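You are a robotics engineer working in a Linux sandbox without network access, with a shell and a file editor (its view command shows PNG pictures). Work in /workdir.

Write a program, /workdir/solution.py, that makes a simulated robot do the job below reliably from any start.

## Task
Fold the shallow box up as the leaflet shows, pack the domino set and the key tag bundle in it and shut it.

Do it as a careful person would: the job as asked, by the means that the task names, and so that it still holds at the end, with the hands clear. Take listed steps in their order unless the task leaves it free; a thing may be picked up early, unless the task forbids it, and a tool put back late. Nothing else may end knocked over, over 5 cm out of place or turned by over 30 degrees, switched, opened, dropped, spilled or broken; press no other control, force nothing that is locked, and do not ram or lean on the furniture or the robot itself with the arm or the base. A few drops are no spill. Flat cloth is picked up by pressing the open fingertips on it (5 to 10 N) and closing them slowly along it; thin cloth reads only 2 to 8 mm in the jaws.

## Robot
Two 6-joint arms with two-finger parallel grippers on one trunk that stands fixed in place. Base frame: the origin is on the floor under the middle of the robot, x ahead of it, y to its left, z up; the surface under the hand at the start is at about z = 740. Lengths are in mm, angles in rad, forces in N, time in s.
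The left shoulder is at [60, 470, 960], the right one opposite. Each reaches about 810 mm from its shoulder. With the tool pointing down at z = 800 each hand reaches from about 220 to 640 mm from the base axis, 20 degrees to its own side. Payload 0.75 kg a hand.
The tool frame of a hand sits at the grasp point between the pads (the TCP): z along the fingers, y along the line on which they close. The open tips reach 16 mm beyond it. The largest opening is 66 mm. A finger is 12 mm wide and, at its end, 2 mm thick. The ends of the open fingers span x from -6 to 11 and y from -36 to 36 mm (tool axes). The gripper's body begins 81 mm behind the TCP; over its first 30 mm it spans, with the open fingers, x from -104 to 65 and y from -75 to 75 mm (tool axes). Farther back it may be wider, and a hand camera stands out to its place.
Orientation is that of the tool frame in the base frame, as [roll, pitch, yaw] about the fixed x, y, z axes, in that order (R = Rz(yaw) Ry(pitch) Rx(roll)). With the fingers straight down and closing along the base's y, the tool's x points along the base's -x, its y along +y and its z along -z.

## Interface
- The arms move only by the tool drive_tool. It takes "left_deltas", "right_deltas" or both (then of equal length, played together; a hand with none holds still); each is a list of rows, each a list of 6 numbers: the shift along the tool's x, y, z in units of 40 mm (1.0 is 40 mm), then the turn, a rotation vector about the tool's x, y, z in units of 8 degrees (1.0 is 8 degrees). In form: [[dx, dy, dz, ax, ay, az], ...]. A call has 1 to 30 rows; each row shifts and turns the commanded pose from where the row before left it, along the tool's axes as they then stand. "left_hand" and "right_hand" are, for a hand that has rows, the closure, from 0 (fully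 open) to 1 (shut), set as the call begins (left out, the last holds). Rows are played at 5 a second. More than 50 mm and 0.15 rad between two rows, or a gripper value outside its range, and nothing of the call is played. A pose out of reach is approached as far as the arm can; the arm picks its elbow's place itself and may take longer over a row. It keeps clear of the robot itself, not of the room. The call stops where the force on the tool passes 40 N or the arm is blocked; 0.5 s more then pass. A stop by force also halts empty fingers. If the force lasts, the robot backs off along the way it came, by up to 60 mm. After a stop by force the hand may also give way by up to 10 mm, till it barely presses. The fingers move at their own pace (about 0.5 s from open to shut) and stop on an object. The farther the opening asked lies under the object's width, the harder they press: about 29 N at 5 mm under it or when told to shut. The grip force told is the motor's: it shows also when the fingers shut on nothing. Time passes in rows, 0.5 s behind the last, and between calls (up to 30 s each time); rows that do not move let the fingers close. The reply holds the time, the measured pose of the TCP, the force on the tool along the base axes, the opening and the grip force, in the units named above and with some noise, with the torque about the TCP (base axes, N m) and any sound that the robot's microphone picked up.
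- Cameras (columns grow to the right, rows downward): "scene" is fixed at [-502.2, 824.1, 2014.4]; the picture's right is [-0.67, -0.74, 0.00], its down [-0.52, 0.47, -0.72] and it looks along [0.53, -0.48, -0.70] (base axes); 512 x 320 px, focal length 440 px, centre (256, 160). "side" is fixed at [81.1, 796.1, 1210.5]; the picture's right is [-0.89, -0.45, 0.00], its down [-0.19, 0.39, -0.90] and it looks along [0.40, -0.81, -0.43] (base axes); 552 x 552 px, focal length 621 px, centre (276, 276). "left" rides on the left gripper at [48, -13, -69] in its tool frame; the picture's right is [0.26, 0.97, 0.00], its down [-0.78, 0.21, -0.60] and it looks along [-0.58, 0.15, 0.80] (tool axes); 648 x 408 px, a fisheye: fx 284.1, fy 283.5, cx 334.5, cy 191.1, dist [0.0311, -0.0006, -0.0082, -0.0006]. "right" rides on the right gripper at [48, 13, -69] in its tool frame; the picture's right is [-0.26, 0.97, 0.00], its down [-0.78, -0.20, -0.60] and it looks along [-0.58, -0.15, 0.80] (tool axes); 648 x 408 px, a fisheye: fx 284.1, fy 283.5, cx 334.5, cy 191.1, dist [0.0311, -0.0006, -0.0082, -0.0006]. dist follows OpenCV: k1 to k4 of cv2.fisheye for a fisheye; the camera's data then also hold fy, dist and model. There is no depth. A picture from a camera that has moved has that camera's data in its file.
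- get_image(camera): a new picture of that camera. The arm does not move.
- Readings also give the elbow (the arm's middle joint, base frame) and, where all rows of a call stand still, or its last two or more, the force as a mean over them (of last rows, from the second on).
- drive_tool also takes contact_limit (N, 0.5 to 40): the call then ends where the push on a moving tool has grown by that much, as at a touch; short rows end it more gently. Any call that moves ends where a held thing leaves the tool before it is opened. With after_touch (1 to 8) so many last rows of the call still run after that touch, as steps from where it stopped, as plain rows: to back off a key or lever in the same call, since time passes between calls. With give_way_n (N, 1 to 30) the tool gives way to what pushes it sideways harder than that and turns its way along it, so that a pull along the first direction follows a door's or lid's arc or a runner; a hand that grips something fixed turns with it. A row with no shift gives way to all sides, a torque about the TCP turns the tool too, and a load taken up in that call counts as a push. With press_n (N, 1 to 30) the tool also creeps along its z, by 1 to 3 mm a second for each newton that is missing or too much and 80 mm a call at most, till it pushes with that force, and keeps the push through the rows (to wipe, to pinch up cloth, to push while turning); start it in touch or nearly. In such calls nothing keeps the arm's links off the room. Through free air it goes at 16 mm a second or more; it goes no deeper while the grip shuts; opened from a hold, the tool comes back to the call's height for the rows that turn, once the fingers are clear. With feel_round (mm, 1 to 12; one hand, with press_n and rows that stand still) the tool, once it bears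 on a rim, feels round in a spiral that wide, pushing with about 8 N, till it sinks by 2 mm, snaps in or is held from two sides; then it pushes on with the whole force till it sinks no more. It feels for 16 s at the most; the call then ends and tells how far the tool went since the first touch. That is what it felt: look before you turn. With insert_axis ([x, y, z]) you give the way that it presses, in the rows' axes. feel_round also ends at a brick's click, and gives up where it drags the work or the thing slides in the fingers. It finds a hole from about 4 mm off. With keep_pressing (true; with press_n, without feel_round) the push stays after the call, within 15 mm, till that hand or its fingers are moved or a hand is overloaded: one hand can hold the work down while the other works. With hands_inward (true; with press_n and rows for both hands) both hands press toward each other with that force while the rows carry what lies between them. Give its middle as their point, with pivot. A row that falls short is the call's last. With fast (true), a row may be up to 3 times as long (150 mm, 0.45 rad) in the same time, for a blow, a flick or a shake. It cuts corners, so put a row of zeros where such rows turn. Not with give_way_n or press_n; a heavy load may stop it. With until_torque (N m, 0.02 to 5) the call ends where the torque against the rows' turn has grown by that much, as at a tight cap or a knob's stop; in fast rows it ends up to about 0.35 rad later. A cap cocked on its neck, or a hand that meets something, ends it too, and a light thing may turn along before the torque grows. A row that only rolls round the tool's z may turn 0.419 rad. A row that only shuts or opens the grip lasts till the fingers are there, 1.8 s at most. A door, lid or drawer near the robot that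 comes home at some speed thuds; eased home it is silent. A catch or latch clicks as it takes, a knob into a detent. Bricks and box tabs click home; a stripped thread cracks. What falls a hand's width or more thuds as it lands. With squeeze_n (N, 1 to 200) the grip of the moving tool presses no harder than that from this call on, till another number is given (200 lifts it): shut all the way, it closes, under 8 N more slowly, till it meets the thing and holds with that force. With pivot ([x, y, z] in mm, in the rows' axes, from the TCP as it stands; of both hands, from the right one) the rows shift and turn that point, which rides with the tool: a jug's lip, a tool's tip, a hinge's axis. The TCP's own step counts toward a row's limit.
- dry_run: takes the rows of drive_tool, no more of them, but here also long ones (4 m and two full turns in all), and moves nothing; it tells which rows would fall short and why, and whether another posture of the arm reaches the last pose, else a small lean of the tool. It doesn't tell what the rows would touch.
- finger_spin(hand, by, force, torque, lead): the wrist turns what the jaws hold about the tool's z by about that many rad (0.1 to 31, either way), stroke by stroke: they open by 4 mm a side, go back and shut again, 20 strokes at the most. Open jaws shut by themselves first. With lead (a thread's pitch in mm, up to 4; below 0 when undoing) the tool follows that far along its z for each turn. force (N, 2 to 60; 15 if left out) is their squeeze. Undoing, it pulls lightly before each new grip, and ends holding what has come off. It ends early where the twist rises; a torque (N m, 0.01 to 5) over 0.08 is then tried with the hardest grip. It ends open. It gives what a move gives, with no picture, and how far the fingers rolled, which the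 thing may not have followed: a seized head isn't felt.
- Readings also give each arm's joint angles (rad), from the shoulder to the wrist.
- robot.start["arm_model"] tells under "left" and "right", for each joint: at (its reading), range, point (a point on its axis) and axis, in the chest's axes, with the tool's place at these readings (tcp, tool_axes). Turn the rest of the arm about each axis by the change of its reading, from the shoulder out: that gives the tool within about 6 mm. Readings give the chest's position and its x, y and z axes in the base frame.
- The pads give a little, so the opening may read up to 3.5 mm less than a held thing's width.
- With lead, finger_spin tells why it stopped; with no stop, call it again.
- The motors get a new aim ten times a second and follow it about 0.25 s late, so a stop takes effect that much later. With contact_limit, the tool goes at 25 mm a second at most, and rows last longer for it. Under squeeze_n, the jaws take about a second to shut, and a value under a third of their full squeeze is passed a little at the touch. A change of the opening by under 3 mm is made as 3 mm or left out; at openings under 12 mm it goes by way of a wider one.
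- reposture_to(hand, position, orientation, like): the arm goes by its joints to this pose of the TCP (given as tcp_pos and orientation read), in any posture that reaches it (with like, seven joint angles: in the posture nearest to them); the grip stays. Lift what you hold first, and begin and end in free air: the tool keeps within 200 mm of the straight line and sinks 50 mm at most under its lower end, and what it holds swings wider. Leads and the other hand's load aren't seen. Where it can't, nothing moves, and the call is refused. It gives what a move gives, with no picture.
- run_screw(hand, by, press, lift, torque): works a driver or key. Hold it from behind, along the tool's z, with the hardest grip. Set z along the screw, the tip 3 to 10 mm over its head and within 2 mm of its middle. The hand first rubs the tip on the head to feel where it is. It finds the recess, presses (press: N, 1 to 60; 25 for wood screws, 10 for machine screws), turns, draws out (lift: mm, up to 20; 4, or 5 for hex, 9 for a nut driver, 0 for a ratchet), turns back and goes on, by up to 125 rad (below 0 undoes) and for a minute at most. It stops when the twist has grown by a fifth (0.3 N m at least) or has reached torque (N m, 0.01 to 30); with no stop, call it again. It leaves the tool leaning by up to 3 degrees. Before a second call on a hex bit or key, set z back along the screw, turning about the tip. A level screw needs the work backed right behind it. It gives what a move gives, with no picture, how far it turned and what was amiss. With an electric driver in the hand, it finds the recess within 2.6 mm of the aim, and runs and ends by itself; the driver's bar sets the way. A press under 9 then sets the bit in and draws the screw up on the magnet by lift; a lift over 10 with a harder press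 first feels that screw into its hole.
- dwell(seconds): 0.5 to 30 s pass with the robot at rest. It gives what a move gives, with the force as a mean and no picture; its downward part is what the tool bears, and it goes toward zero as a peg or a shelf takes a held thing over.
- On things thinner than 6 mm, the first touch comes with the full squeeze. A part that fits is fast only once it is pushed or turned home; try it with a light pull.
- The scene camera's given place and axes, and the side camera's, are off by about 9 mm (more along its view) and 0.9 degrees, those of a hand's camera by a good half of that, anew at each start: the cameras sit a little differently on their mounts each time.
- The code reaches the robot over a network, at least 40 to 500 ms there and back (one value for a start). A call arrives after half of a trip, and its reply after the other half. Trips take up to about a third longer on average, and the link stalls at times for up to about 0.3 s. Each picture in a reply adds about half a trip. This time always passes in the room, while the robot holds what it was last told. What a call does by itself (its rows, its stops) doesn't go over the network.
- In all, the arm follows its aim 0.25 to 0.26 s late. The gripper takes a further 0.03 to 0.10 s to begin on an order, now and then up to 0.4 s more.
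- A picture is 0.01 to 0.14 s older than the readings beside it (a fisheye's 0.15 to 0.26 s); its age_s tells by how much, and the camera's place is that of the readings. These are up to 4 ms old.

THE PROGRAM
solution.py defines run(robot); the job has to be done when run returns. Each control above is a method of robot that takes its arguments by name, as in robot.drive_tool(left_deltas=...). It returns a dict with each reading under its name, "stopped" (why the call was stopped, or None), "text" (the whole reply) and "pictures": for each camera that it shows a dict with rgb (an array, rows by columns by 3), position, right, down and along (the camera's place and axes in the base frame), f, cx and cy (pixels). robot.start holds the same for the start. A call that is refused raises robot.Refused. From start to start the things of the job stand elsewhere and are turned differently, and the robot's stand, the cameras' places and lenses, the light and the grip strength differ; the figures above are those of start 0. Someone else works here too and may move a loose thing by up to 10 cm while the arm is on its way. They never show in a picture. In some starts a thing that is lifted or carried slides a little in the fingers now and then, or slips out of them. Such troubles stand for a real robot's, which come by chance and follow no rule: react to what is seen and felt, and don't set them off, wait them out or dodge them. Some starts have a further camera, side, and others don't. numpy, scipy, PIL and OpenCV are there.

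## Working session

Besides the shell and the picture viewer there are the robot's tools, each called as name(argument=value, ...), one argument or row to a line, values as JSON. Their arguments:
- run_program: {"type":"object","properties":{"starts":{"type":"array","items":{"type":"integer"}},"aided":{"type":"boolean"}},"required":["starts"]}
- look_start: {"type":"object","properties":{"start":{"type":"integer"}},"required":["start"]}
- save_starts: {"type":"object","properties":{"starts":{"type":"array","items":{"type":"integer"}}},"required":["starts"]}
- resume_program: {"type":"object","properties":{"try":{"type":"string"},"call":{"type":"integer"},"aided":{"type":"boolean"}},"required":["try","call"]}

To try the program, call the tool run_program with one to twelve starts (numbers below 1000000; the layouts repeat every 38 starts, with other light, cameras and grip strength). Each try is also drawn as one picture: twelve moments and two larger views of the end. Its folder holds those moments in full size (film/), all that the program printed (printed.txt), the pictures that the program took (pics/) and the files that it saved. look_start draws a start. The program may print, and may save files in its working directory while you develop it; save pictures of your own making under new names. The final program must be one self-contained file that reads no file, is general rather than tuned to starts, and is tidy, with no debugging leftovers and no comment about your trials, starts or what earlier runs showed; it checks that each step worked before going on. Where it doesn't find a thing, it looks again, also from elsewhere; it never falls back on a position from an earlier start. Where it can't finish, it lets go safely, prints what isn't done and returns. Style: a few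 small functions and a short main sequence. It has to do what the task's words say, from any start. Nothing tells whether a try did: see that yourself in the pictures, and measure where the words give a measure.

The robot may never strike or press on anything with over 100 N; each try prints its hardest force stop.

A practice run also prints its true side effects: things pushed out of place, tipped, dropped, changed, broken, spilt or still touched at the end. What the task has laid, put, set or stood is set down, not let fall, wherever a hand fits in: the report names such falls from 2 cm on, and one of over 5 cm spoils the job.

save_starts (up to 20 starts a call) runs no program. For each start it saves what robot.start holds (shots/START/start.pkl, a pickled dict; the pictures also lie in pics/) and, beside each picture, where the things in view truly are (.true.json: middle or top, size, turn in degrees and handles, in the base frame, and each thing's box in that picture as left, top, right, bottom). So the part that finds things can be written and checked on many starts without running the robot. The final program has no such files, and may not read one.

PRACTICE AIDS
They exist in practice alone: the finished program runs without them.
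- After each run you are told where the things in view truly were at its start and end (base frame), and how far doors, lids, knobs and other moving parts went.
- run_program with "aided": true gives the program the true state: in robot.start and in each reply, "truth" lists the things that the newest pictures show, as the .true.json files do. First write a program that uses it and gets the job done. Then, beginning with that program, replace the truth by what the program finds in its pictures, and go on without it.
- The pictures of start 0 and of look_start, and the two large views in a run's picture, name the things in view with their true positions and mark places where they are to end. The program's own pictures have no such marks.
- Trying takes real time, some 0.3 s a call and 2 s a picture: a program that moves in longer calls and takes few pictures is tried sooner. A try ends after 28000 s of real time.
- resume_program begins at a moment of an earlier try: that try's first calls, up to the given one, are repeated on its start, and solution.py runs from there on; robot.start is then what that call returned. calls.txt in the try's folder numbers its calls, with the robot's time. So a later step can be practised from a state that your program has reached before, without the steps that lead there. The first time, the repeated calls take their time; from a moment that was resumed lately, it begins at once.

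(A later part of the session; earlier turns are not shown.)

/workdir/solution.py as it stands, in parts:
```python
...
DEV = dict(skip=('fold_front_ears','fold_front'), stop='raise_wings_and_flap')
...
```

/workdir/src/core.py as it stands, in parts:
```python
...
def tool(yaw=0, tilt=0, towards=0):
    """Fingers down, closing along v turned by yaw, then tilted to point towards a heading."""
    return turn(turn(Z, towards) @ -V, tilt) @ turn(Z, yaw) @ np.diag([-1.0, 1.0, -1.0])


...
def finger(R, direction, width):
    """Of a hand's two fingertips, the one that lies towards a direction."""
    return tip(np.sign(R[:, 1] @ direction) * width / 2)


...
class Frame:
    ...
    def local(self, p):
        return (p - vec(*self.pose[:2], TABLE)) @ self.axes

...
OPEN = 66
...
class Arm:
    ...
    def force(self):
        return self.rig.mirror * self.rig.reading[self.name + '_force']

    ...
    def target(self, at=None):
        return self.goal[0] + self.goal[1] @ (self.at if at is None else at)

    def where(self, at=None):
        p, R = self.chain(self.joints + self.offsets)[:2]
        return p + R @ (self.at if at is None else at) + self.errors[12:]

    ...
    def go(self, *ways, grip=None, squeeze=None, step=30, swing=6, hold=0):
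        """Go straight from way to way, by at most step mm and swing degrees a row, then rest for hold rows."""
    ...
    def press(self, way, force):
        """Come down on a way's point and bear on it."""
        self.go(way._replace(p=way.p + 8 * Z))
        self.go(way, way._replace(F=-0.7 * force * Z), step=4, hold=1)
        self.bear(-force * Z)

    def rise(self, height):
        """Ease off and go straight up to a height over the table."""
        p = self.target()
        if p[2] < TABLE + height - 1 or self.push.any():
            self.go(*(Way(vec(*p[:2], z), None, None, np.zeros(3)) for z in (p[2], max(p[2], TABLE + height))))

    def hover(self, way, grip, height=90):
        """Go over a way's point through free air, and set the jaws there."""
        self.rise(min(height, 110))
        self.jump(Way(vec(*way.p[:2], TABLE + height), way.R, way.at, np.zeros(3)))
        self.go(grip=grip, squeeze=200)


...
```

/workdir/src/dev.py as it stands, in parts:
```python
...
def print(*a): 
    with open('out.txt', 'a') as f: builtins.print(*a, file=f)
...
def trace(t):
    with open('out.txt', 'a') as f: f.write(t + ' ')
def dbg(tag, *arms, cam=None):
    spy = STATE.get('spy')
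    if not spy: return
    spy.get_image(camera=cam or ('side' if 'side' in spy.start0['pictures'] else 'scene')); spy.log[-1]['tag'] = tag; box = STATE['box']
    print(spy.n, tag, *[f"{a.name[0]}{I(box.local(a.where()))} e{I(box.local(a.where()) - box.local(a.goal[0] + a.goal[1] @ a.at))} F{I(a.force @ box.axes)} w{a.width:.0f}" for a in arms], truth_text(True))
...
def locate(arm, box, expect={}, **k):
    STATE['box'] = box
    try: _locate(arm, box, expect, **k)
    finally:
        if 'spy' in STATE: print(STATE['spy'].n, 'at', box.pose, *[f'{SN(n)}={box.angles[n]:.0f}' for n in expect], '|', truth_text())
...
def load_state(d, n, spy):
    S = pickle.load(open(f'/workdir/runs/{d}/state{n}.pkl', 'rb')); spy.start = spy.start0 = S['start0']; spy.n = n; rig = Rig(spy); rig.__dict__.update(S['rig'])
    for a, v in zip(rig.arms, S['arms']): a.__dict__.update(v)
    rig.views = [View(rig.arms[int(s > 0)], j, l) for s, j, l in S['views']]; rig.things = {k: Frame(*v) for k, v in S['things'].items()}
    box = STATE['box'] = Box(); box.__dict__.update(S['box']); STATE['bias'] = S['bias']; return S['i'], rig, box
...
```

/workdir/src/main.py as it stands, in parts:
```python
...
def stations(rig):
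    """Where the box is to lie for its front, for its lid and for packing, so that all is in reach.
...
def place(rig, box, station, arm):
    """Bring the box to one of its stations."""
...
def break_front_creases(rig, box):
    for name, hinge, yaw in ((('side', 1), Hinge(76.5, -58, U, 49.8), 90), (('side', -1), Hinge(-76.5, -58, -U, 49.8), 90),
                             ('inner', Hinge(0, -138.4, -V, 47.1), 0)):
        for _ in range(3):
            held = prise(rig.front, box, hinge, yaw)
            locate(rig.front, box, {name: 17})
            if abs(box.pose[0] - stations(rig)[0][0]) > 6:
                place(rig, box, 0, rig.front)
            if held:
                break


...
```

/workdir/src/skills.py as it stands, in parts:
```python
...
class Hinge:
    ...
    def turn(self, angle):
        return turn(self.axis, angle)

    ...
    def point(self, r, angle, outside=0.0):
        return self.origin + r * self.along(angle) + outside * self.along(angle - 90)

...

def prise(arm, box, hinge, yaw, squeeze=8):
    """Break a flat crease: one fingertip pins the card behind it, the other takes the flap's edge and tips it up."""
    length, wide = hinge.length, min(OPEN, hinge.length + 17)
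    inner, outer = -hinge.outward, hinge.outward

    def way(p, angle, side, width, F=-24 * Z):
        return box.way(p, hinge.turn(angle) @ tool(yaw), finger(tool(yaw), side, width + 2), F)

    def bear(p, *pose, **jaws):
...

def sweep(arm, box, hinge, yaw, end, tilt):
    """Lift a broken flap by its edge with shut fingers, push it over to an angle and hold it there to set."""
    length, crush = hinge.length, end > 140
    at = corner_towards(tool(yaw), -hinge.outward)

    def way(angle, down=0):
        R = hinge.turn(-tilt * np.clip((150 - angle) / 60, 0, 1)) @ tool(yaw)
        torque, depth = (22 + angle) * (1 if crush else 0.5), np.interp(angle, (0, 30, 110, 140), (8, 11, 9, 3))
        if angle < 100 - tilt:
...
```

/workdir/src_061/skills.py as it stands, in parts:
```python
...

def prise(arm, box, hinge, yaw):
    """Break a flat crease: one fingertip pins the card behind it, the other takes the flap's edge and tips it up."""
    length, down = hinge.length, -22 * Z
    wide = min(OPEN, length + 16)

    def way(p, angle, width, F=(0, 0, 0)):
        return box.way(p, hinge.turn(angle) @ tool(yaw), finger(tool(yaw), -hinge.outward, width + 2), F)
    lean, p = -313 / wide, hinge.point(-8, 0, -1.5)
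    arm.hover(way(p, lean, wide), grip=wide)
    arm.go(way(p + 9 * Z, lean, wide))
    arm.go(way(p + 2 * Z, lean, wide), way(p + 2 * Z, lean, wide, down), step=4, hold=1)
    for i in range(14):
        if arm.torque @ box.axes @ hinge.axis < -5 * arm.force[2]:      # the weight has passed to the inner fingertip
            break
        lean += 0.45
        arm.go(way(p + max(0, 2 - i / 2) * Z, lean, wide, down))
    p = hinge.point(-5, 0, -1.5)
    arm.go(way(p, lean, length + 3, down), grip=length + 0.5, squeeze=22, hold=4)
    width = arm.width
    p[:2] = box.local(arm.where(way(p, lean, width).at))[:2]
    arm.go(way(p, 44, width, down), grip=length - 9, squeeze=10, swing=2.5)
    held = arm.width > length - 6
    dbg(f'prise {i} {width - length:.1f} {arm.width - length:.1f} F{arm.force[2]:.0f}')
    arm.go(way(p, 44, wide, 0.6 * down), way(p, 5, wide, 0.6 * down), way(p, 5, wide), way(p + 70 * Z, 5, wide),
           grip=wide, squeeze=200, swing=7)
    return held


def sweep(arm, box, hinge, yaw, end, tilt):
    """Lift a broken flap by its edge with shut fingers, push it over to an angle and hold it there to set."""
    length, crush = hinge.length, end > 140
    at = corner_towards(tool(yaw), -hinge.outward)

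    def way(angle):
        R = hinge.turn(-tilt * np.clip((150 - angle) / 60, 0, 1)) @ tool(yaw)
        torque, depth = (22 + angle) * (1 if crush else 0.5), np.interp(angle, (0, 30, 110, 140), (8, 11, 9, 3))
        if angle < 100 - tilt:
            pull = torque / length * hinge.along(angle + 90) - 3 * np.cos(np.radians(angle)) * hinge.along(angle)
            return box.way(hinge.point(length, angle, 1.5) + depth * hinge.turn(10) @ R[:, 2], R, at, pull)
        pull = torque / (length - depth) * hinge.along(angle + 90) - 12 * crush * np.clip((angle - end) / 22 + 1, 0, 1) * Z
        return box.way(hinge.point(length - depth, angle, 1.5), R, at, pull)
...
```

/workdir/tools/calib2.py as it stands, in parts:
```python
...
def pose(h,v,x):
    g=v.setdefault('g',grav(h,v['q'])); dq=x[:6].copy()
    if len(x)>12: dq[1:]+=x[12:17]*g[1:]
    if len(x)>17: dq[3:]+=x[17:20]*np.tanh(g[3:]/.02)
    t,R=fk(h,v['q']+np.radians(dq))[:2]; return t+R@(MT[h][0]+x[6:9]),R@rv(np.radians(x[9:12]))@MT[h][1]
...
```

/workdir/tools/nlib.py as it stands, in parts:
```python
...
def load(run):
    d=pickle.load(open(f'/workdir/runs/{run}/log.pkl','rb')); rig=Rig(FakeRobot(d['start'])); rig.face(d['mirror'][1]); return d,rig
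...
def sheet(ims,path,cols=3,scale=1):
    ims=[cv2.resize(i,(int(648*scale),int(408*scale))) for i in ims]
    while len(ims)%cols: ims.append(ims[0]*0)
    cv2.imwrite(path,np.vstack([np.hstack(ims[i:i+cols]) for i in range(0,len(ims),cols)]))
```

```bash
cd /workdir; cat src/dev.py; cat tools/build.sh tools/out.sh; cat tools/lean.py tools/trace.py tools/locs.py; cat dev/exp_prise.py; ls runs | tail -20
```

```text
# ================================================================ DEV HARNESS (not in the final program)
import os, pickle, time, traceback
np.set_printoptions(suppress=True, linewidth=220, formatter={'float': lambda v: f'{v:.1f}'.rstrip('0').rstrip('.')})
I = lambda v: str(np.round(v).astype(int).tolist()).replace(' ', '')
AB = lambda n: ''.join(w[0] for w in n.split()[2:]).upper() if n != 'shallow box lid' else 'lid'
import builtins
def print(*a): 
    with open('out.txt', 'a') as f: builtins.print(*a, file=f)
class Spy:
    def __init__(s, robot): s.r = robot; s.start = robot.start; s.Refused = robot.Refused; s.log = []; s.n = 0; s.truth = robot.start.get('truth'); s.rig = None
    def __getattr__(s, name):
        def f(**k):
            s.n += 1
            try: r = getattr(s.r, name)(**k)
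            except s.r.Refused as e: print(s.n, 'REFUSED', name, str(e)[:150]); s.n -= 1; raise
            e = dict(n=s.n, f=name, r={a: b for a, b in r.items() if a not in ('arm_model', 'pictures')})
            if name == 'get_image':
                e['pic'] = r['pictures'][k['camera']]; e['cam'] = k['camera']; s.truth = r.get('truth')
            else:
                if r['stopped']: print(s.n, 'STOP', r['stopped'][8:70])
                if 'out of reach' in r['text']: print(s.n, 'SHORT', r['text'][-200:])
                for l in r['text'].split('\n'):
                    if l.startswith('heard'): print(s.n, l)
            if s.rig: e['arms'] = {a.name: dict(goal=a.goal, at=a.at, push=a.push, errors=a.errors, side=a.side, sent=a.sent, slack=a.slack, aim=a.aim) for a in s.rig.arms}
            if STATE.get('box'): e['box'] = (STATE['box'].pose.copy(), dict(STATE['box'].angles))
            s.log.append(e); return r
        return f
STATE = {}
def truth_text(short=False):
    spy = STATE['spy']; T = spy.truth
    if not T: return ''
    m = spy.rig.mirror[1]; b = [t for t in T if t['name'] == 'shallow box']; out = ''
    if b and STATE.get('box'):
        p = vec(b[0]['centre'][0], b[0]['centre'][1] * m, b[0]['yaw'] if m > 0 else 180 - b[0]['yaw']); d = STATE['box'].pose - p; d[2] = (d[2] + 180) % 360 - 180
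        out = f"d{d - STATE.setdefault('bias', d)}" if not short else ''
    seen = STATE.setdefault('seen', {}); new = {AB(t['name']): round(t['now']) for t in T if 'now' in t}
    new = {k: v for k, v in sorted(new.items()) if abs(v - seen.get(k, 0)) > 1.5}; seen.update(new)
    return out + ' ' + ' '.join(f'{k}{v}' for k, v in new.items())
def trace(t):
    with open('out.txt', 'a') as f: f.write(t + ' ')
def dbg(tag, *arms, cam=None):
    spy = STATE.get('spy')
    if not spy: return
    spy.get_image(camera=cam or ('side' if 'side' in spy.start0['pictures'] else 'scene')); spy.log[-1]['tag'] = tag; box = STATE['box']
    print(spy.n, tag, *[f"{a.name[0]}{I(box.local(a.where()))} e{I(box.local(a.where()) - box.local(a.goal[0] + a.goal[1] @ a.at))} F{I(a.force @ box.axes)} w{a.width:.0f}" for a in arms], truth_text(True))
SN = lambda n: n if isinstance(n, str) else ''.join(w[0] for w in n[0].split()) + '+-'[n[1] < 0]
_locate, _calibrate = locate, calibrate
def locate(arm, box, expect={}, **k):
    STATE['box'] = box
    try: _locate(arm, box, expect, **k)
    finally:
        if 'spy' in STATE: print(STATE['spy'].n, 'at', box.pose, *[f'{SN(n)}={box.angles[n]:.0f}' for n in expect], '|', truth_text())
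def calibrate(rig, box, matches):
    e = _calibrate(rig, box, matches); STATE['box'] = box
    print('cal', len(matches), 'of', len(rig.views) - 2, 'miss', round(np.median(e), 2), round(e.max(), 2), box.pose, rig.front.errors[:6], rig.back.errors[:6]); return e
def save_state(i, rig, box, spy):
    arms = [{k: v for k, v in a.__dict__.items() if k != 'rig'} for a in rig.arms]
    views = [(v.arm.side, v.joints, v.lens) for v in rig.views] if i == 0 else []
    rest = {k: v for k, v in rig.__dict__.items() if k not in ('robot', 'front', 'back', 'arms', 'views', 'things')}
    pickle.dump(dict(i=i, arms=arms, views=views, rig=rest, things={k: v.pose for k, v in rig.things.items()}, box=box.__dict__, bias=STATE.get('bias', 0), start0=spy.start0), open(f'state{spy.n}.pkl', 'wb'))
def load_state(d, n, spy):
    S = pickle.load(open(f'/workdir/runs/{d}/state{n}.pkl', 'rb')); spy.start = spy.start0 = S['start0']; spy.n = n; rig = Rig(spy); rig.__dict__.update(S['rig'])
    for a, v in zip(rig.arms, S['arms']): a.__dict__.update(v)
    rig.views = [View(rig.arms[int(s > 0)], j, l) for s, j, l in S['views']]; rig.things = {k: Frame(*v) for k, v in S['things'].items()}
    box = STATE['box'] = Box(); box.__dict__.update(S['box']); STATE['bias'] = S['bias']; return S['i'], rig, box
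def run(robot):
    spy = STATE['spy'] = Spy(robot); spy.start0 = robot.start; first, box = 0, None
    if DEV.get('resume'): first, rig, box = load_state(*DEV['resume'], spy)
    else: rig = Rig(spy)
    spy.rig = rig; t0 = time.time()
    try:
        if box is None: box = survey(rig); print('edge', rig.edge, 'flip', rig.mirror[1]); truth_text()
        if DEV.get('exp'): experiment(rig, box); return
        for i, step in list(enumerate(STEPS))[first:]:
            save_state(i, rig, box, spy)
            if step.__name__ == DEV.get('stop'): break
            if step.__name__ in DEV.get('skip', ()): continue
            print('==', step.__name__, spy.n); step(rig, box)
        else: print('ALL DONE')
    except Failed as e: print('FAILED', spy.n, e); dbg('failed', *rig.arms) if STATE.get('box') else 0
    except Exception: print(traceback.format_exc()[-700:])
    finally: pickle.dump(dict(log=spy.log, start=spy.start0, mirror=rig.mirror), open('log.pkl', 'wb')); print('real', round(time.time() - t0)); builtins.print(''.join(open('out.txt').readlines()[-3:])[-250:])
#!/bin/bash
# tools/build.sh            -> final program;  tools/build.sh "dict(...)" -> with harness
cd /workdir
if [ -z "$1" ]; then cat src/core.py src/vision.py src/look.py src/skills.py src/main.py | grep -Ev '^ *(dbg|trace)\(' > solution.py
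else (cat src/core.py src/vision.py src/look.py src/skills.py src/main.py; echo "DEV = $1"; cat src/dev.py src/exp.py) > solution.py; fi
python -c "import ast;ast.parse(open('solution.py').read())"
#!/bin/bash
# tools/out.sh NNN [from-pattern] [to-pattern]
for d in /workdir/runs/$1_start*; do echo "#### ${d##*/}"; sed -n "/${2:-.}/,/${3:-^real}/p" $d/out.txt | cut -c1-250 | sed 's/ | d\[[^]]*\]//; s/ \+/ /g'; done
exec(open('/workdir/tools/nlib.py').read())
d,rig=load(sys.argv[1]); arm=[a for a in rig.arms if a.name[0]==sys.argv[2]][0]
for a,b,s in eval(sys.argv[3]):
  o=[]
  for e in d['log']:
    if a<=e['n']<=b and e['f']=='drive_tool':
        rig.reading=e['r']; st=e['arms'][arm.name]; arm.errors=st['errors']; box=Box(*e['box'][0]); R=arm.chain(arm.joints+arm.offsets)[1]; out=box.axes@s
        i,u=(box.local(arm.where(finger(R,k*out,arm.width))) for k in (-1,1))
        o.append(f"{u[2]-i[2]:.1f}/{i[2]:.1f}/{arm.torque@np.cross(out,Z)/-arm.force[2]:.0f}")
  print(a,*o)
# tools/trace.py run a b : readings of both hands in the box frame
exec(open('/workdir/tools/nlib.py').read())
d,rig=load(sys.argv[1]); I=lambda v:str(np.round(v).astype(int).tolist()).replace(' ','')
for e in d['log']:
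    if int(sys.argv[2])<=e['n']<=int(sys.argv[3]) and e['f']!='get_image':
        rig.reading=e['r']; box=Box(*e['box'][0]); o=f"{e['n']} {e['f'][:5]}"
        for a in rig.arms:
            s=e['arms'][a.name]; a.errors=s['errors']; a.at=s['at']
            if len(sys.argv)>4 and a.name[0]!=sys.argv[4]: continue
            o+=f" | {a.name[0]}{I(box.local(a.where()))} e{I((a.where()-s['goal'][0]-s['goal'][1]@a.at)@box.axes)} F{I(a.force@box.axes)} ff{I(s['push']@box.axes)} w{a.width:.1f} g{e['r'][a.name+'_grip_force']:.0f}"
        print(o)
# tools/locs.py run n1 n2 ... : the hand pictures with the box model as it was after the next call
exec(open('/workdir/tools/nlib.py').read())
d,rig=load(sys.argv[1]); vs={v.n:v for v in views(d,rig)}; ims=[]
for n in map(int,sys.argv[2:]):
    e=[e for e in d['log'] if e['n']==n][0]
    if n not in vs: ims.append(cv2.putText(cv2.resize(np.ascontiguousarray(e['pic']['rgb'][...,::-1]),(648,408)),str(n),(5,22),0,.7,(255,255,255),2)); continue
    v=vs[n]; v.arm.errors=v.e['arms'][v.arm.name]['errors']; nx=[e for e in d['log'] if e['n']>n][0]
    box=Box(*nx['box'][0]); box.angles=nx['box'][1]; ims.append(draw(v,box))
sheet(ims,'/workdir/v/a.png',3,.85)
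def tangle(name):
    spy = STATE['spy']; spy.get_image(camera='side' if 'side' in spy.start0['pictures'] else 'scene')
    t = [t['now'] for t in spy.truth if t['name'] == 'shallow box ' + name]
    if not t: spy.get_image(camera='right'); t = [t['now'] for t in spy.truth if t['name'] == 'shallow box ' + name]
    return t[0] if t else -99
def prise2(arm, box, hinge, yaw, name, force=24, squeeze=14, back=6, inward=0, pitch=0, angles=(3, 6, 9, 12, 15, 18, 21, 25, 30, 44)):
    length, down = hinge.length, -force * Z
    wide = min(OPEN, length + 16); R0 = tool(yaw) @ turn(V, pitch)
    def way(p, angle, side, width, F=down):
        return box.way(p, hinge.turn(angle) @ R0, finger(R0, side * hinge.outward, width + 2), F)
    lean = -313 / wide
    first = way(hinge.point(wide - 1 - back, 0, 1.5), lean, 1, wide, 0 * Z)
    arm.hover(first, grip=wide); arm.press(first, force); p = box.local(arm.target)
    for i in range(14):
        if arm.torque @ box.axes @ hinge.axis < -5 * arm.force[2]: break
        lean += 0.45; arm.go(way(p, lean, 1, wide))
    p = hinge.point(-back, 0); p[2] = box.local(arm.where(way(p, lean, -1, wide).at))[2]
    arm.go(way(p, lean, -1, length + back - 2), grip=length + back - 5.5, squeeze=22, hold=4)
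    width = arm.width; p = box.local(arm.where(way(p, lean, -1, width).at))
    print(f'f{force} s{squeeze} b{back} i{inward} | lean {lean:.1f} w{width - length:.1f} b{(hinge.origin - p) @ hinge.outward:.1f}')
    for angle in angles:
        arm.go(way(p, angle, -1, width, down - inward * hinge.outward), grip=length - 9, squeeze=squeeze, swing=2.5)
        R = arm.chain(arm.joints + arm.offsets)[1]; y = box.axes.T @ R[:, 1]; y = y * np.sign(y @ hinge.outward)
        trace(f'[{np.degrees(np.arcsin(y[2])):.0f}>{tangle(name):.1f} w{arm.width - length:.1f} g{arm.rig.reading[arm.name + "_grip_force"]:.0f} F{arm.force @ box.axes @ hinge.outward:.0f},{arm.force[2]:.0f}]')
        if arm.width < length - 6: break
    held = arm.width > length - 6; print(held)
    if not held: arm.bear(0 * Z); arm.rise(70); return False
    arm.go(way(p, angle, -1, wide, 0.5 * down), way(p, 5, -1, wide, 0.5 * down), way(p, 5, -1, wide, 0 * Z),
           way(p + 70 * Z, 5, -1, wide, 0 * Z), grip=wide, squeeze=200, swing=7)
    return held
def experiment(rig, box):
    h = Hinge(76.5, -58, U, 49.8)
    for k in (dict(), dict(inward=6), dict(squeeze=24), dict(squeeze=24, back=11, inward=4)):
        held = prise2(rig.front, box, h, 90, 'right side', **k)
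        locate(rig.front, box, {('side', 1): 17})
        if held: break
058_start0
058_start12
058_start16
058_start30
059_start0
060_start0
061_start1
061_start12
061_start16
061_start7
062_start1
062_start12
062_start16
062_start7
063_start7
064_start7
065_start1
065_start12
065_start16
065_start7
```

```bash
cd /workdir; cat tools/nlib.py; tools/out.sh 065 "break_front" "raise_sides" | head -70
```

```text
# offline access to the new program and its logs
import pickle, numpy as np, cv2, sys
src=''.join(open(f'/workdir/src/{n}.py').read() for n in ('core','vision','look','skills','main'))
exec(compile(src,'prog','exec'))
np.set_printoptions(suppress=True, linewidth=220, precision=2)
def dbg(*a,**k): pass
trace=dbg; I=lambda v:str(np.round(v).astype(int).tolist()).replace(' ','')
class FakeRobot:
    class Refused(Exception): pass
    def __init__(s,start): s.start=start
def load(run):
    d=pickle.load(open(f'/workdir/runs/{run}/log.pkl','rb')); rig=Rig(FakeRobot(d['start'])); rig.face(d['mirror'][1]); return d,rig
def views(d,rig):
    out=[]; last=d['start']
    for e in d['log']:
        if e['f']!='get_image': last=e['r']; continue
        if e['cam'] in('left','right'):
            arm=[a for a in rig.arms if a.name==e['cam']][0]
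            v=View(arm,np.delete(last[arm.name+'_joint angles'],2),e['pic']); v.n=e['n']; v.e=e; out.append(v)
    return out
def project(v,P,camera=None):
    (eye,axes),lens=camera or v.camera,v.lens
    x,y,z=np.moveaxis((P-eye)@axes,-1,0); r=np.hypot(x,y)+1e-9; a=np.minimum(np.arctan2(r,z),1.4); s=a*np.polyval([*lens['dist'][::-1],1],a**2)/r
    return np.stack([lens['f']*x*s+lens['cx'],lens['fy']*y*s+lens['cy']],-1)
def draw(v,box=None,camera=None,text=''):
    im=np.ascontiguousarray(v.lens['rgb'][...,::-1]).copy()
    if box is not None:
        for p in project(v,box.edges()[0][:,1],camera): cv2.circle(im,(int(p[0]*8),int(p[1]*8)),6,(0,0,255),-1,cv2.LINE_AA,3)
    cv2.putText(im,f'{v.n} {text}',(5,22),0,.7,(255,255,255),2); return im
def sheet(ims,path,cols=3,scale=1):
    ims=[cv2.resize(i,(int(648*scale),int(408*scale))) for i in ims]
    while len(ims)%cols: ims.append(ims[0]*0)
    cv2.imwrite(path,np.vstack([np.hstack(ims[i:i+cols]) for i in range(0,len(ims),cols)]))
#### 065_start1
== break_front_creases 153
l-2.5 F19 | w10.2 b11.2 F18 | w9.9 F22 | w-3.8 F25 | w-7.2 F23 168 prise RS3
w-11.8 177 at [411.6 -96.9 -0.8] s+=3 
l-2.5 F20 | w10.6 b11.0 F18 | w10.2 F22 | w8.3 F24 | w2.4 F23 192 prise RS56
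w-0.8 201 at [406.5 -96.8 -2.4] s+=23 RS23
l-1.1 F24 | w9.7 b9.9 F23 | w9.5 F24 | w7.8 F22 | w-6.3 F19 219 prise LS8
w-12.8 228 at [407.7 -99.3 -2.2] s-=12 
l-1.6 F23 | w9.3 b9.8 F27 | w8.7 F23 | w6.6 F20 | w0.7 F23 245 prise LS60
w-2.1 254 at [412.5 -99.2 -1.3] s-=27 LS28
l-2.2 F22 | w9.1 b9.8 F27 | w8.9 F22 | w7.8 F21 | w-4.3 F19 270 prise IW7
w-10.6 279 at [408.8 -91.5 -1] inner=6 
l-2.2 F23 | w7.8 b10.0 F28 | w7.6 F21 | w6.5 F22 | w2.5 F23 295 prise IW46 WT10
w3.3 304 at [405 -78.6 -0.8] inner=18 IW20 WT0
== raise_sides 304
#### 065_start12
#### 065_start16
== break_front_creases 165
l-2.0 F20 | w11.4 b12.5 F21 | w11.0 F18 | w9.0 F24 | w-7.4 F18 181 prise RS21
w-13.0 190 at [447.2 -135.8 -1.7] s+=20 
194 at [447.9 -135.7 -1.8] 
[2,2] F8 [2,3] F20 [1,1] F22 211 at [440.7 -141.8 -2] 
l-2.5 F19 | w7.8 b10.9 F22 | w6.2 F20 | w1.4 F21 | w-4.2 F26 226 prise RS81
w-3.4 235 at [439.7 -141.5 -2.8] s+=35 RS40
l-4.7 F21 | w5.4 b6.7 F25 | w5.0 F23 | w3.8 F22 | w-2.6 F22 245 prise LS48
w-3.0 254 at [447.2 -142.2 -1.7] s-=18 LS20
258 at [447.3 -143.1 -1.7] 
[-1,4] F14 [0,1] F17 274 at [445.6 -139.9 -2] 
[3,1] F8 [2,1] F20 [2,1] F23 291 at [439.9 -141.4 -2.3] 
l-2.2 F24 | w8.9 b9.3 F29 | w8.9 F23 | w8.1 F20 | w-3.5 F20 307 prise 
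w-10.7 316 at [436.4 -140.3 -2.4] inner=-1 
l-2.6 F24 | w8.1 b8.9 F28 | w8.1 F22 | w6.9 F19 | w1.7 F22 331 prise IW44 WT6
w-1.9 340 at [435.6 -129.3 -3.1] inner=13 IW18 WT0
== raise_sides 340
#### 065_start7
== break_front_creases 168
l-1.6 F21 | w6.8 b7.9 F22 | w6.5 F26 | w-4.9 F27 | w-7.2 F24 185 prise 
w-12.6 194 at [411 -92 -3.2] s+=1 
l-1.6 F21 | w9.8 b10.3 F22 | w9.4 F22 | w-3.5 F24 | w-5.3 F25 211 prise RS3
w-11.6 220 at [416.1 -89.3 -2.7] s+=3 
224 at [415.3 -90 -2.6] 
[-2,-1] F8 [1,3] F7 [1,3] F18 [0,3] F22 [-1,2] F23 252 at [409.3 -101 -1.6] 
l-2.0 F19 | w8.7 b7.6 F21 | w8.3 F19 | w6.6 F22 | w3.3 F27 268 prise RS55
w2.8 277 at [408 -98.7 -3.9] s+=23 RS22
l-2.5 F24 | w8.4 b9.5 F29 | w8.2 F24 | w-5.6 F17 | w-6.7 F20 292 prise LS4
w-10.3 301 at [410.9 -100.9 -3.4] s-=9 
l-2.5 F22 | w10.4 b11.0 F29 | w9.8 F20 | w8.0 F22 | w3.7 F22 316 prise LS58
317 STOP in row 5 (right hand): the held thing left the tool; the comma
w-3.9 327 at [419.4 -102.2 -1.8] s-=22 LS24
331 at [417.5 -102.1 -1.6] 
[1,-1] F8 346 at [411.6 -97.7 -1.9] 
l-1.7 F25 | w9.5 b10.3 F29 | w9.2 F21 | w8.2 F20 | w6.0 F22 363 prise IW37 WT14
w3.0 372 at [411.7 -90.1 -1.8] inner=13 IW15 WT1
== raise_sides 372
```

```bash
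cd /workdir; python - <<'E'
import re
s=open('src/skills.py').read()
a=s.index('def prise('); b=s.index('def sweep(')
new='''def prise(arm, box, hinge, yaw):
    """Break a flat crease: one fingertip pins the card behind it, the other takes the flap's edge and tips it up."""
    length, inward = hinge.length, -hinge.outward
    width, lean, p = min(OPEN, length + 17), -5.0, hinge.point(-8, 0, -1.5)

    def way(F):
        return box.way(p, hinge.turn(lean) @ tool(yaw), finger(tool(yaw), inward, width + 2), F)

    def bear(push=0, **jaws):
        arm.go(way(push * inward - 24 * Z), swing=2.5, **jaws)
        p[2] -= np.clip(23 - arm.force[2], -10, 10) / 5
        trace(f'{lean:.1f}:{arm.torque @ box.axes @ hinge.axis / arm.force[2]:.0f}/{arm.force[2]:.0f}' + (f'/w{arm.width - length:.1f}' if jaws else ''))

    def rock(step, count):
        """Lean the hand until its weight passes to the other fingertip, so that both are down."""
        nonlocal lean
        for _ in range(count):
            if np.sign(step) * (arm.torque @ box.axes @ hinge.axis) < -4 * arm.force[2]:
                break
            lean += step
            bear()
    arm.hover(way(0 * Z), grip=width)
    arm.press(way(0 * Z), 20)
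    p = box.local(arm.target())
    rock(0.6, 10)
    p[:2], width = hinge.point(-8, 0)[:2], length + 6
    bear(grip=length, squeeze=11, hold=6)
    width, p[:2] = arm.width, box.local(arm.where(finger(tool(yaw), inward, arm.width + 2)))[:2]
    trace(f'b{(hinge.origin - p) @ hinge.outward:.1f} |')
    bear(grip=width - 3, squeeze=5)
    rock(-0.4, 6)
    trace('|')
    for lean, squeeze in ((lean + 1.5, 6), (1, 11), (9, 13), (20, 9), (32, 6), (44, 5)):
        bear(3, grip=length - 4, squeeze=squeeze)
    held = arm.width > length - 3
    dbg('prise')
    width, p = arm.width + 3, box.local(arm.where())
    arm.go(way(-10 * Z), grip=width, squeeze=200)
    arm.rise(80)
    return held


'''
open('src/skills.py','w').write(s[:a]+new+s[b:])
s=open('src/main.py').read()
s=s.replace('''        for _ in range(3):
            held = prise(rig.front, box, hinge, yaw)
            locate(rig.front, box, {name: 17})
            if abs(box.pose[0] - stations(rig)[0][0]) > 6:
                place(rig, box, 0, rig.front)
            if held:
                break
''','''        for _ in range(3):
            place(rig, box, 0, rig.front)
            held = prise(rig.front, box, hinge, yaw)
            locate(rig.front, box, {name: 17})
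            if held:
                break
''').replace('''        for _ in range(3):
            held = prise(rig.back, box, hinge, yaw)
''','''        for _ in range(3):
            place(rig, box, 1, rig.back)
            held = prise(rig.back, box, hinge, yaw)
''')
open('src/main.py','w').write(s)
s=open('src/dev.py').read()
s=s.replace("    if DEV.get('resume'): first, rig, box = load_state(*DEV['resume'], spy)\n","    if DEV.get('resume'): first, rig, box = load_state(*which(DEV['resume'], robot.start), spy)\n")
s=s.replace("def run(robot):","""def which(prefix, now):
    if not isinstance(prefix, str): return prefix
    import glob; best = []
    for f in glob.glob(f'/workdir/runs/{prefix}_start*/state*.pkl'):
        r = pickle.load(open(f, 'rb'))['rig']['reading']
        best.append((sum(abs(np.subtract(r[k], now[k])).sum() for k in ('left_joint angles', 'right_joint angles')) + abs(r['t'] - now['t']) / 300, f.split('/')[-2], int(f.split('state')[-1][:-4])))
    print('resume', min(best)); return min(best)[1:]
def run(robot):""")
open('src/dev.py','w').write(s)
E
tools/build.sh "dict(resume='065', stop='raise_sides')"
```

```text
(no output)
```

resume_program(
  try="065_start1",
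  call=153,
  aided=true,
)

```text
start 1: the program ran to its end; ended at 310 s after 91 calls; force stops 0; side effects: none; picture: runs/066_start1/film.png
truly, at the start (base frame, mm): shallow box middle [442.0, -202.0, 741.0], turned 9.0 degrees; domino set middle [521.0, -442.0, 753.0], turned 25.0 degrees; shallow box inside top [442.0, -201.0, 743.0], turned 9.0 degrees; key tag bundle middle [576.0, 280.0, 752.0], turned 99.0 degrees; shallow box inner wall middle [467.0, -363.0, 741.0], turned to 0.0 degrees (shut 90.0, open 0.0); shallow box wall top middle [463.0, -336.0, 741.0], turned to -0.0 degrees (shut 90.0, open 0.0); shallow box left lid wing middle [319.0, -7.0, 741.0], turned to 0.0 degrees (shut 90.0, open 0.0); shallow box front wall middle [459.0, -308.0, 741.0], turned to -0.0 degrees (shut 90.0, open 0.0); shallow box lid flap middle [395.0, 99.0, 741.0], turned to 0.0 degrees (shut 90.0, open 0.0); shallow box left front ear middle [358.0, -324.0, 741.0], turned to -0.0 degrees (shut 90.0, open 0.0); shallow box lid middle [410.0, 4.0, 741.0], turned to 0.0 degrees (shut 90.0, open 0.0); shallow box right lid wing middle [500.0, 21.0, 741.0], turned to 0.0 degrees (shut 90.0, open 0.0); shallow box right front ear middle [559.0, -293.0, 741.0], turned to -0.0 degrees (shut 90.0, open 0.0); shallow box left back ear middle [325.0, -113.0, 741.0], turned to 0.0 degrees (shut 90.0, open 0.0); shallow box back wall middle [426.0, -97.0, 741.0], turned to -0.0 degrees (shut 90.0, open 0.0); shallow box left side middle [342.0, -218.0, 741.0], turned to -0.0 degrees (shut 90.0, open 0.0)
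truly, at the end (base frame, mm): shallow box middle [407.0, -98.0, 742.0], turned 0.0 degrees; domino set middle [521.0, -442.0, 753.0], turned 25.0 degrees; shallow box inside top [407.0, -96.0, 743.0], turned 0.0 degrees; key tag bundle middle [440.0, 430.0, 752.0], turned -180.0 degrees; shallow box left side middle [307.0, -99.0, 751.0], turned to 21.1 degrees (shut 90.0, open 0.0); shallow box left front ear middle [308.0, -206.0, 751.0], turned to 0.0 degrees (shut 90.0, open 0.0); shallow box front wall middle [407.0, -205.0, 742.0], turned to -0.1 degrees (shut 90.0, open 0.0); shallow box wall top middle [408.0, -233.0, 742.0], turned to 0.3 degrees (shut 90.0, open 0.0); shallow box inner wall middle [408.0, -260.0, 748.0], turned to 15.2 degrees (shut 90.0, open 0.0); shallow box left back ear middle [306.0, 8.0, 750.0], turned to 0.0 degrees (shut 90.0, open 0.0); shallow box right side middle [507.0, -97.0, 748.0], turned to 15.2 degrees (shut 90.0, open 0.0); shallow box right front ear middle [508.0, -205.0, 748.0], turned to 0.0 degrees (shut 90.0, open 0.0); shallow box back wall middle [406.0, 9.0, 742.0], turned to 0.0 degrees (shut 90.0, open 0.0); shallow box right back ear middle [507.0, 9.0, 748.0], turned to 0.0 degrees (shut 90.0, open 0.0); shallow box left lid wing middle [314.0, 113.0, 742.0], turned to 0.1 degrees (shut 90.0, open 0.0); shallow box lid middle [405.0, 110.0, 741.0], turned to 0.0 degrees (shut 90.0, open 0.0)
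truly, parts that move: shallow box inner wall turns from 90 (shut) to 0 (open) degrees: 0 at the start, -0.3 to 40 on the way, 15.2 at the end; shallow box wall top turns from 90 (shut) to 0 (open) degrees: -0 at the start, -0 to 8.4 on the way, 0.3 at the end; shallow box left lid wing turns from 90 (shut) to 0 (open) degrees: 0 at the start, 0 to 0.1 on the way, 0.1 at the end; shallow box front wall turns from 90 (shut) to 0 (open) degrees: -0 at the start, -0.1 to -0 on the way, -0.1 at the end; shallow box lid flap turns from 90 (shut) to 0 (open) degrees: 0 at the start, 0 to 0 on the way, 0 at the end; shallow box left front ear turns from 90 (shut) to 0 (open) degrees: -0 at the start, -0 to -0 on the way, 0 at the end; shallow box lid turns from 90 (shut) to 0 (open) degrees: 0 at the start, 0 to 0 on the way, 0 at the end; shallow box right lid wing turns from 90 (shut) to 0 (open) degrees: 0 at the start, 0 to 0 on the way, 0 at the end
.2:-26/27/w7.4 b7.8 | -3.2:-39/10/w7.4 -3.6:-4/29 -4.0:13/15 | -2.5:-27/23/w5.5 1.0:-26/24/w5.1 9.0:-25/22/w3.1 20.0:-21/23/w2.9 32.0:-17/21/w2.3 44.0:-10/23/w1.5 237 prise  IW40 WT8
244 at [408.8 -99.6 -0] inner=14 | d[1.2 0.5 0.1] IW15 WT0
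real 96
```

```bash
cd /workdir; tools/out.sh 066
```

```text
#### 066_start1
resume (np.float64(0.0026666666666666306), '065_start1', 153)
== break_front_creases 153
157 at [411.2 -100.6 -0.8] 
-4.4:30/20 -3.8:26/16 -3.2:-37/16 -3.2:-38/17/w7.2 b9.1 | -3.2:-36/18/w7.4 -3.6:-23/26 -4.0:12/24 | -2.5:-31/18/w5.9 1.0:-34/20/w5.7 9.0:-36/19/w5.1 20.0:-28/22/w4.3 32.0:-21/21/w3.2 44.0:-7/28/w-2.9 176 prise RS15
183 at [410.2 -100.5 -0.8] s+=16 
187 at [410.2 -100.8 -0.8] 
-4.4:29/22 -3.8:28/23 -3.2:28/20 -2.6:-36/20 -2.6:-27/27/w5.9 b6.0 | -2.6:-32/10/w4.7 -3.0:-14/27 -3.4:17/15 | -1.9:-26/27/w2.6 1.0:-29/23/w2.4 9.0:-29/24/w2.1 20.0:-27/22/w1.7 32.0:-21/21/w0.9 44.0:-8/23/w0.0 207 prise LS48
214 at [408.9 -100.5 0.3] s-=20 LS21
218 at [407.4 -100.7 0.3] 
-4.4:26/23 -3.8:20/22 -3.2:-38/21 -3.2:-26/27/w7.4 b7.8 | -3.2:-39/10/w7.4 -3.6:-4/29 -4.0:13/15 | -2.5:-27/23/w5.5 1.0:-26/24/w5.1 9.0:-25/22/w3.1 20.0:-21/23/w2.9 32.0:-17/21/w2.3 44.0:-10/23/w1.5 237 prise IW40 WT8
244 at [408.8 -99.6 -0] inner=14 IW15 WT0
real 96
```

```bash
cd /workdir
tools/out.sh 060 "fold_back" | head -50; ls runs/060_start0/film | head -20; ls runs/060_start0/pics | tail -40 | tr '\n' ' '
```

```text
#### 060_start0
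00_0s.png
01_35s.png
02_63s.png
03_100s.png
04_140s.png
05_198s.png
06_246s.png
07_355s.png
08_493s.png
09_639s.png
10_709s.png
11_815s.png
455_side.json 455_side.png 464_side.json 464_side.png 469_left.json 469_left.png 479_right.json 479_right.png 485_side.json 485_side.png 489_side.json 489_side.png 497_left.json 497_left.png 503_side.json 503_side.png 508_side.json 508_side.png 515_left.json 515_left.png 527_side.json 527_side.png 533_side.json 533_side.png 540_side.json 540_side.png 543_side.json 543_side.png 547_side.json 547_side.png 549_side.json 549_side.png 552_side.json 552_side.png 554_side.json 554_side.png 556_side.json 556_side.png 564_side.json 564_side.png sed: can't read /workdir/runs/060_start0/out.txt: No such file or directory
```

```bash
cd /workdir; python - <<'E'
exec(open('tools/nlib.py').read())
P='runs/060_start0/pics/'
ims=[cv2.imread(P+n+'.png') for n in ('469_left','479_right','497_left','515_left','508_side','564_side')]
sheet(ims,'v/a.png',3,.9)
E
```

```text
(no output)
```

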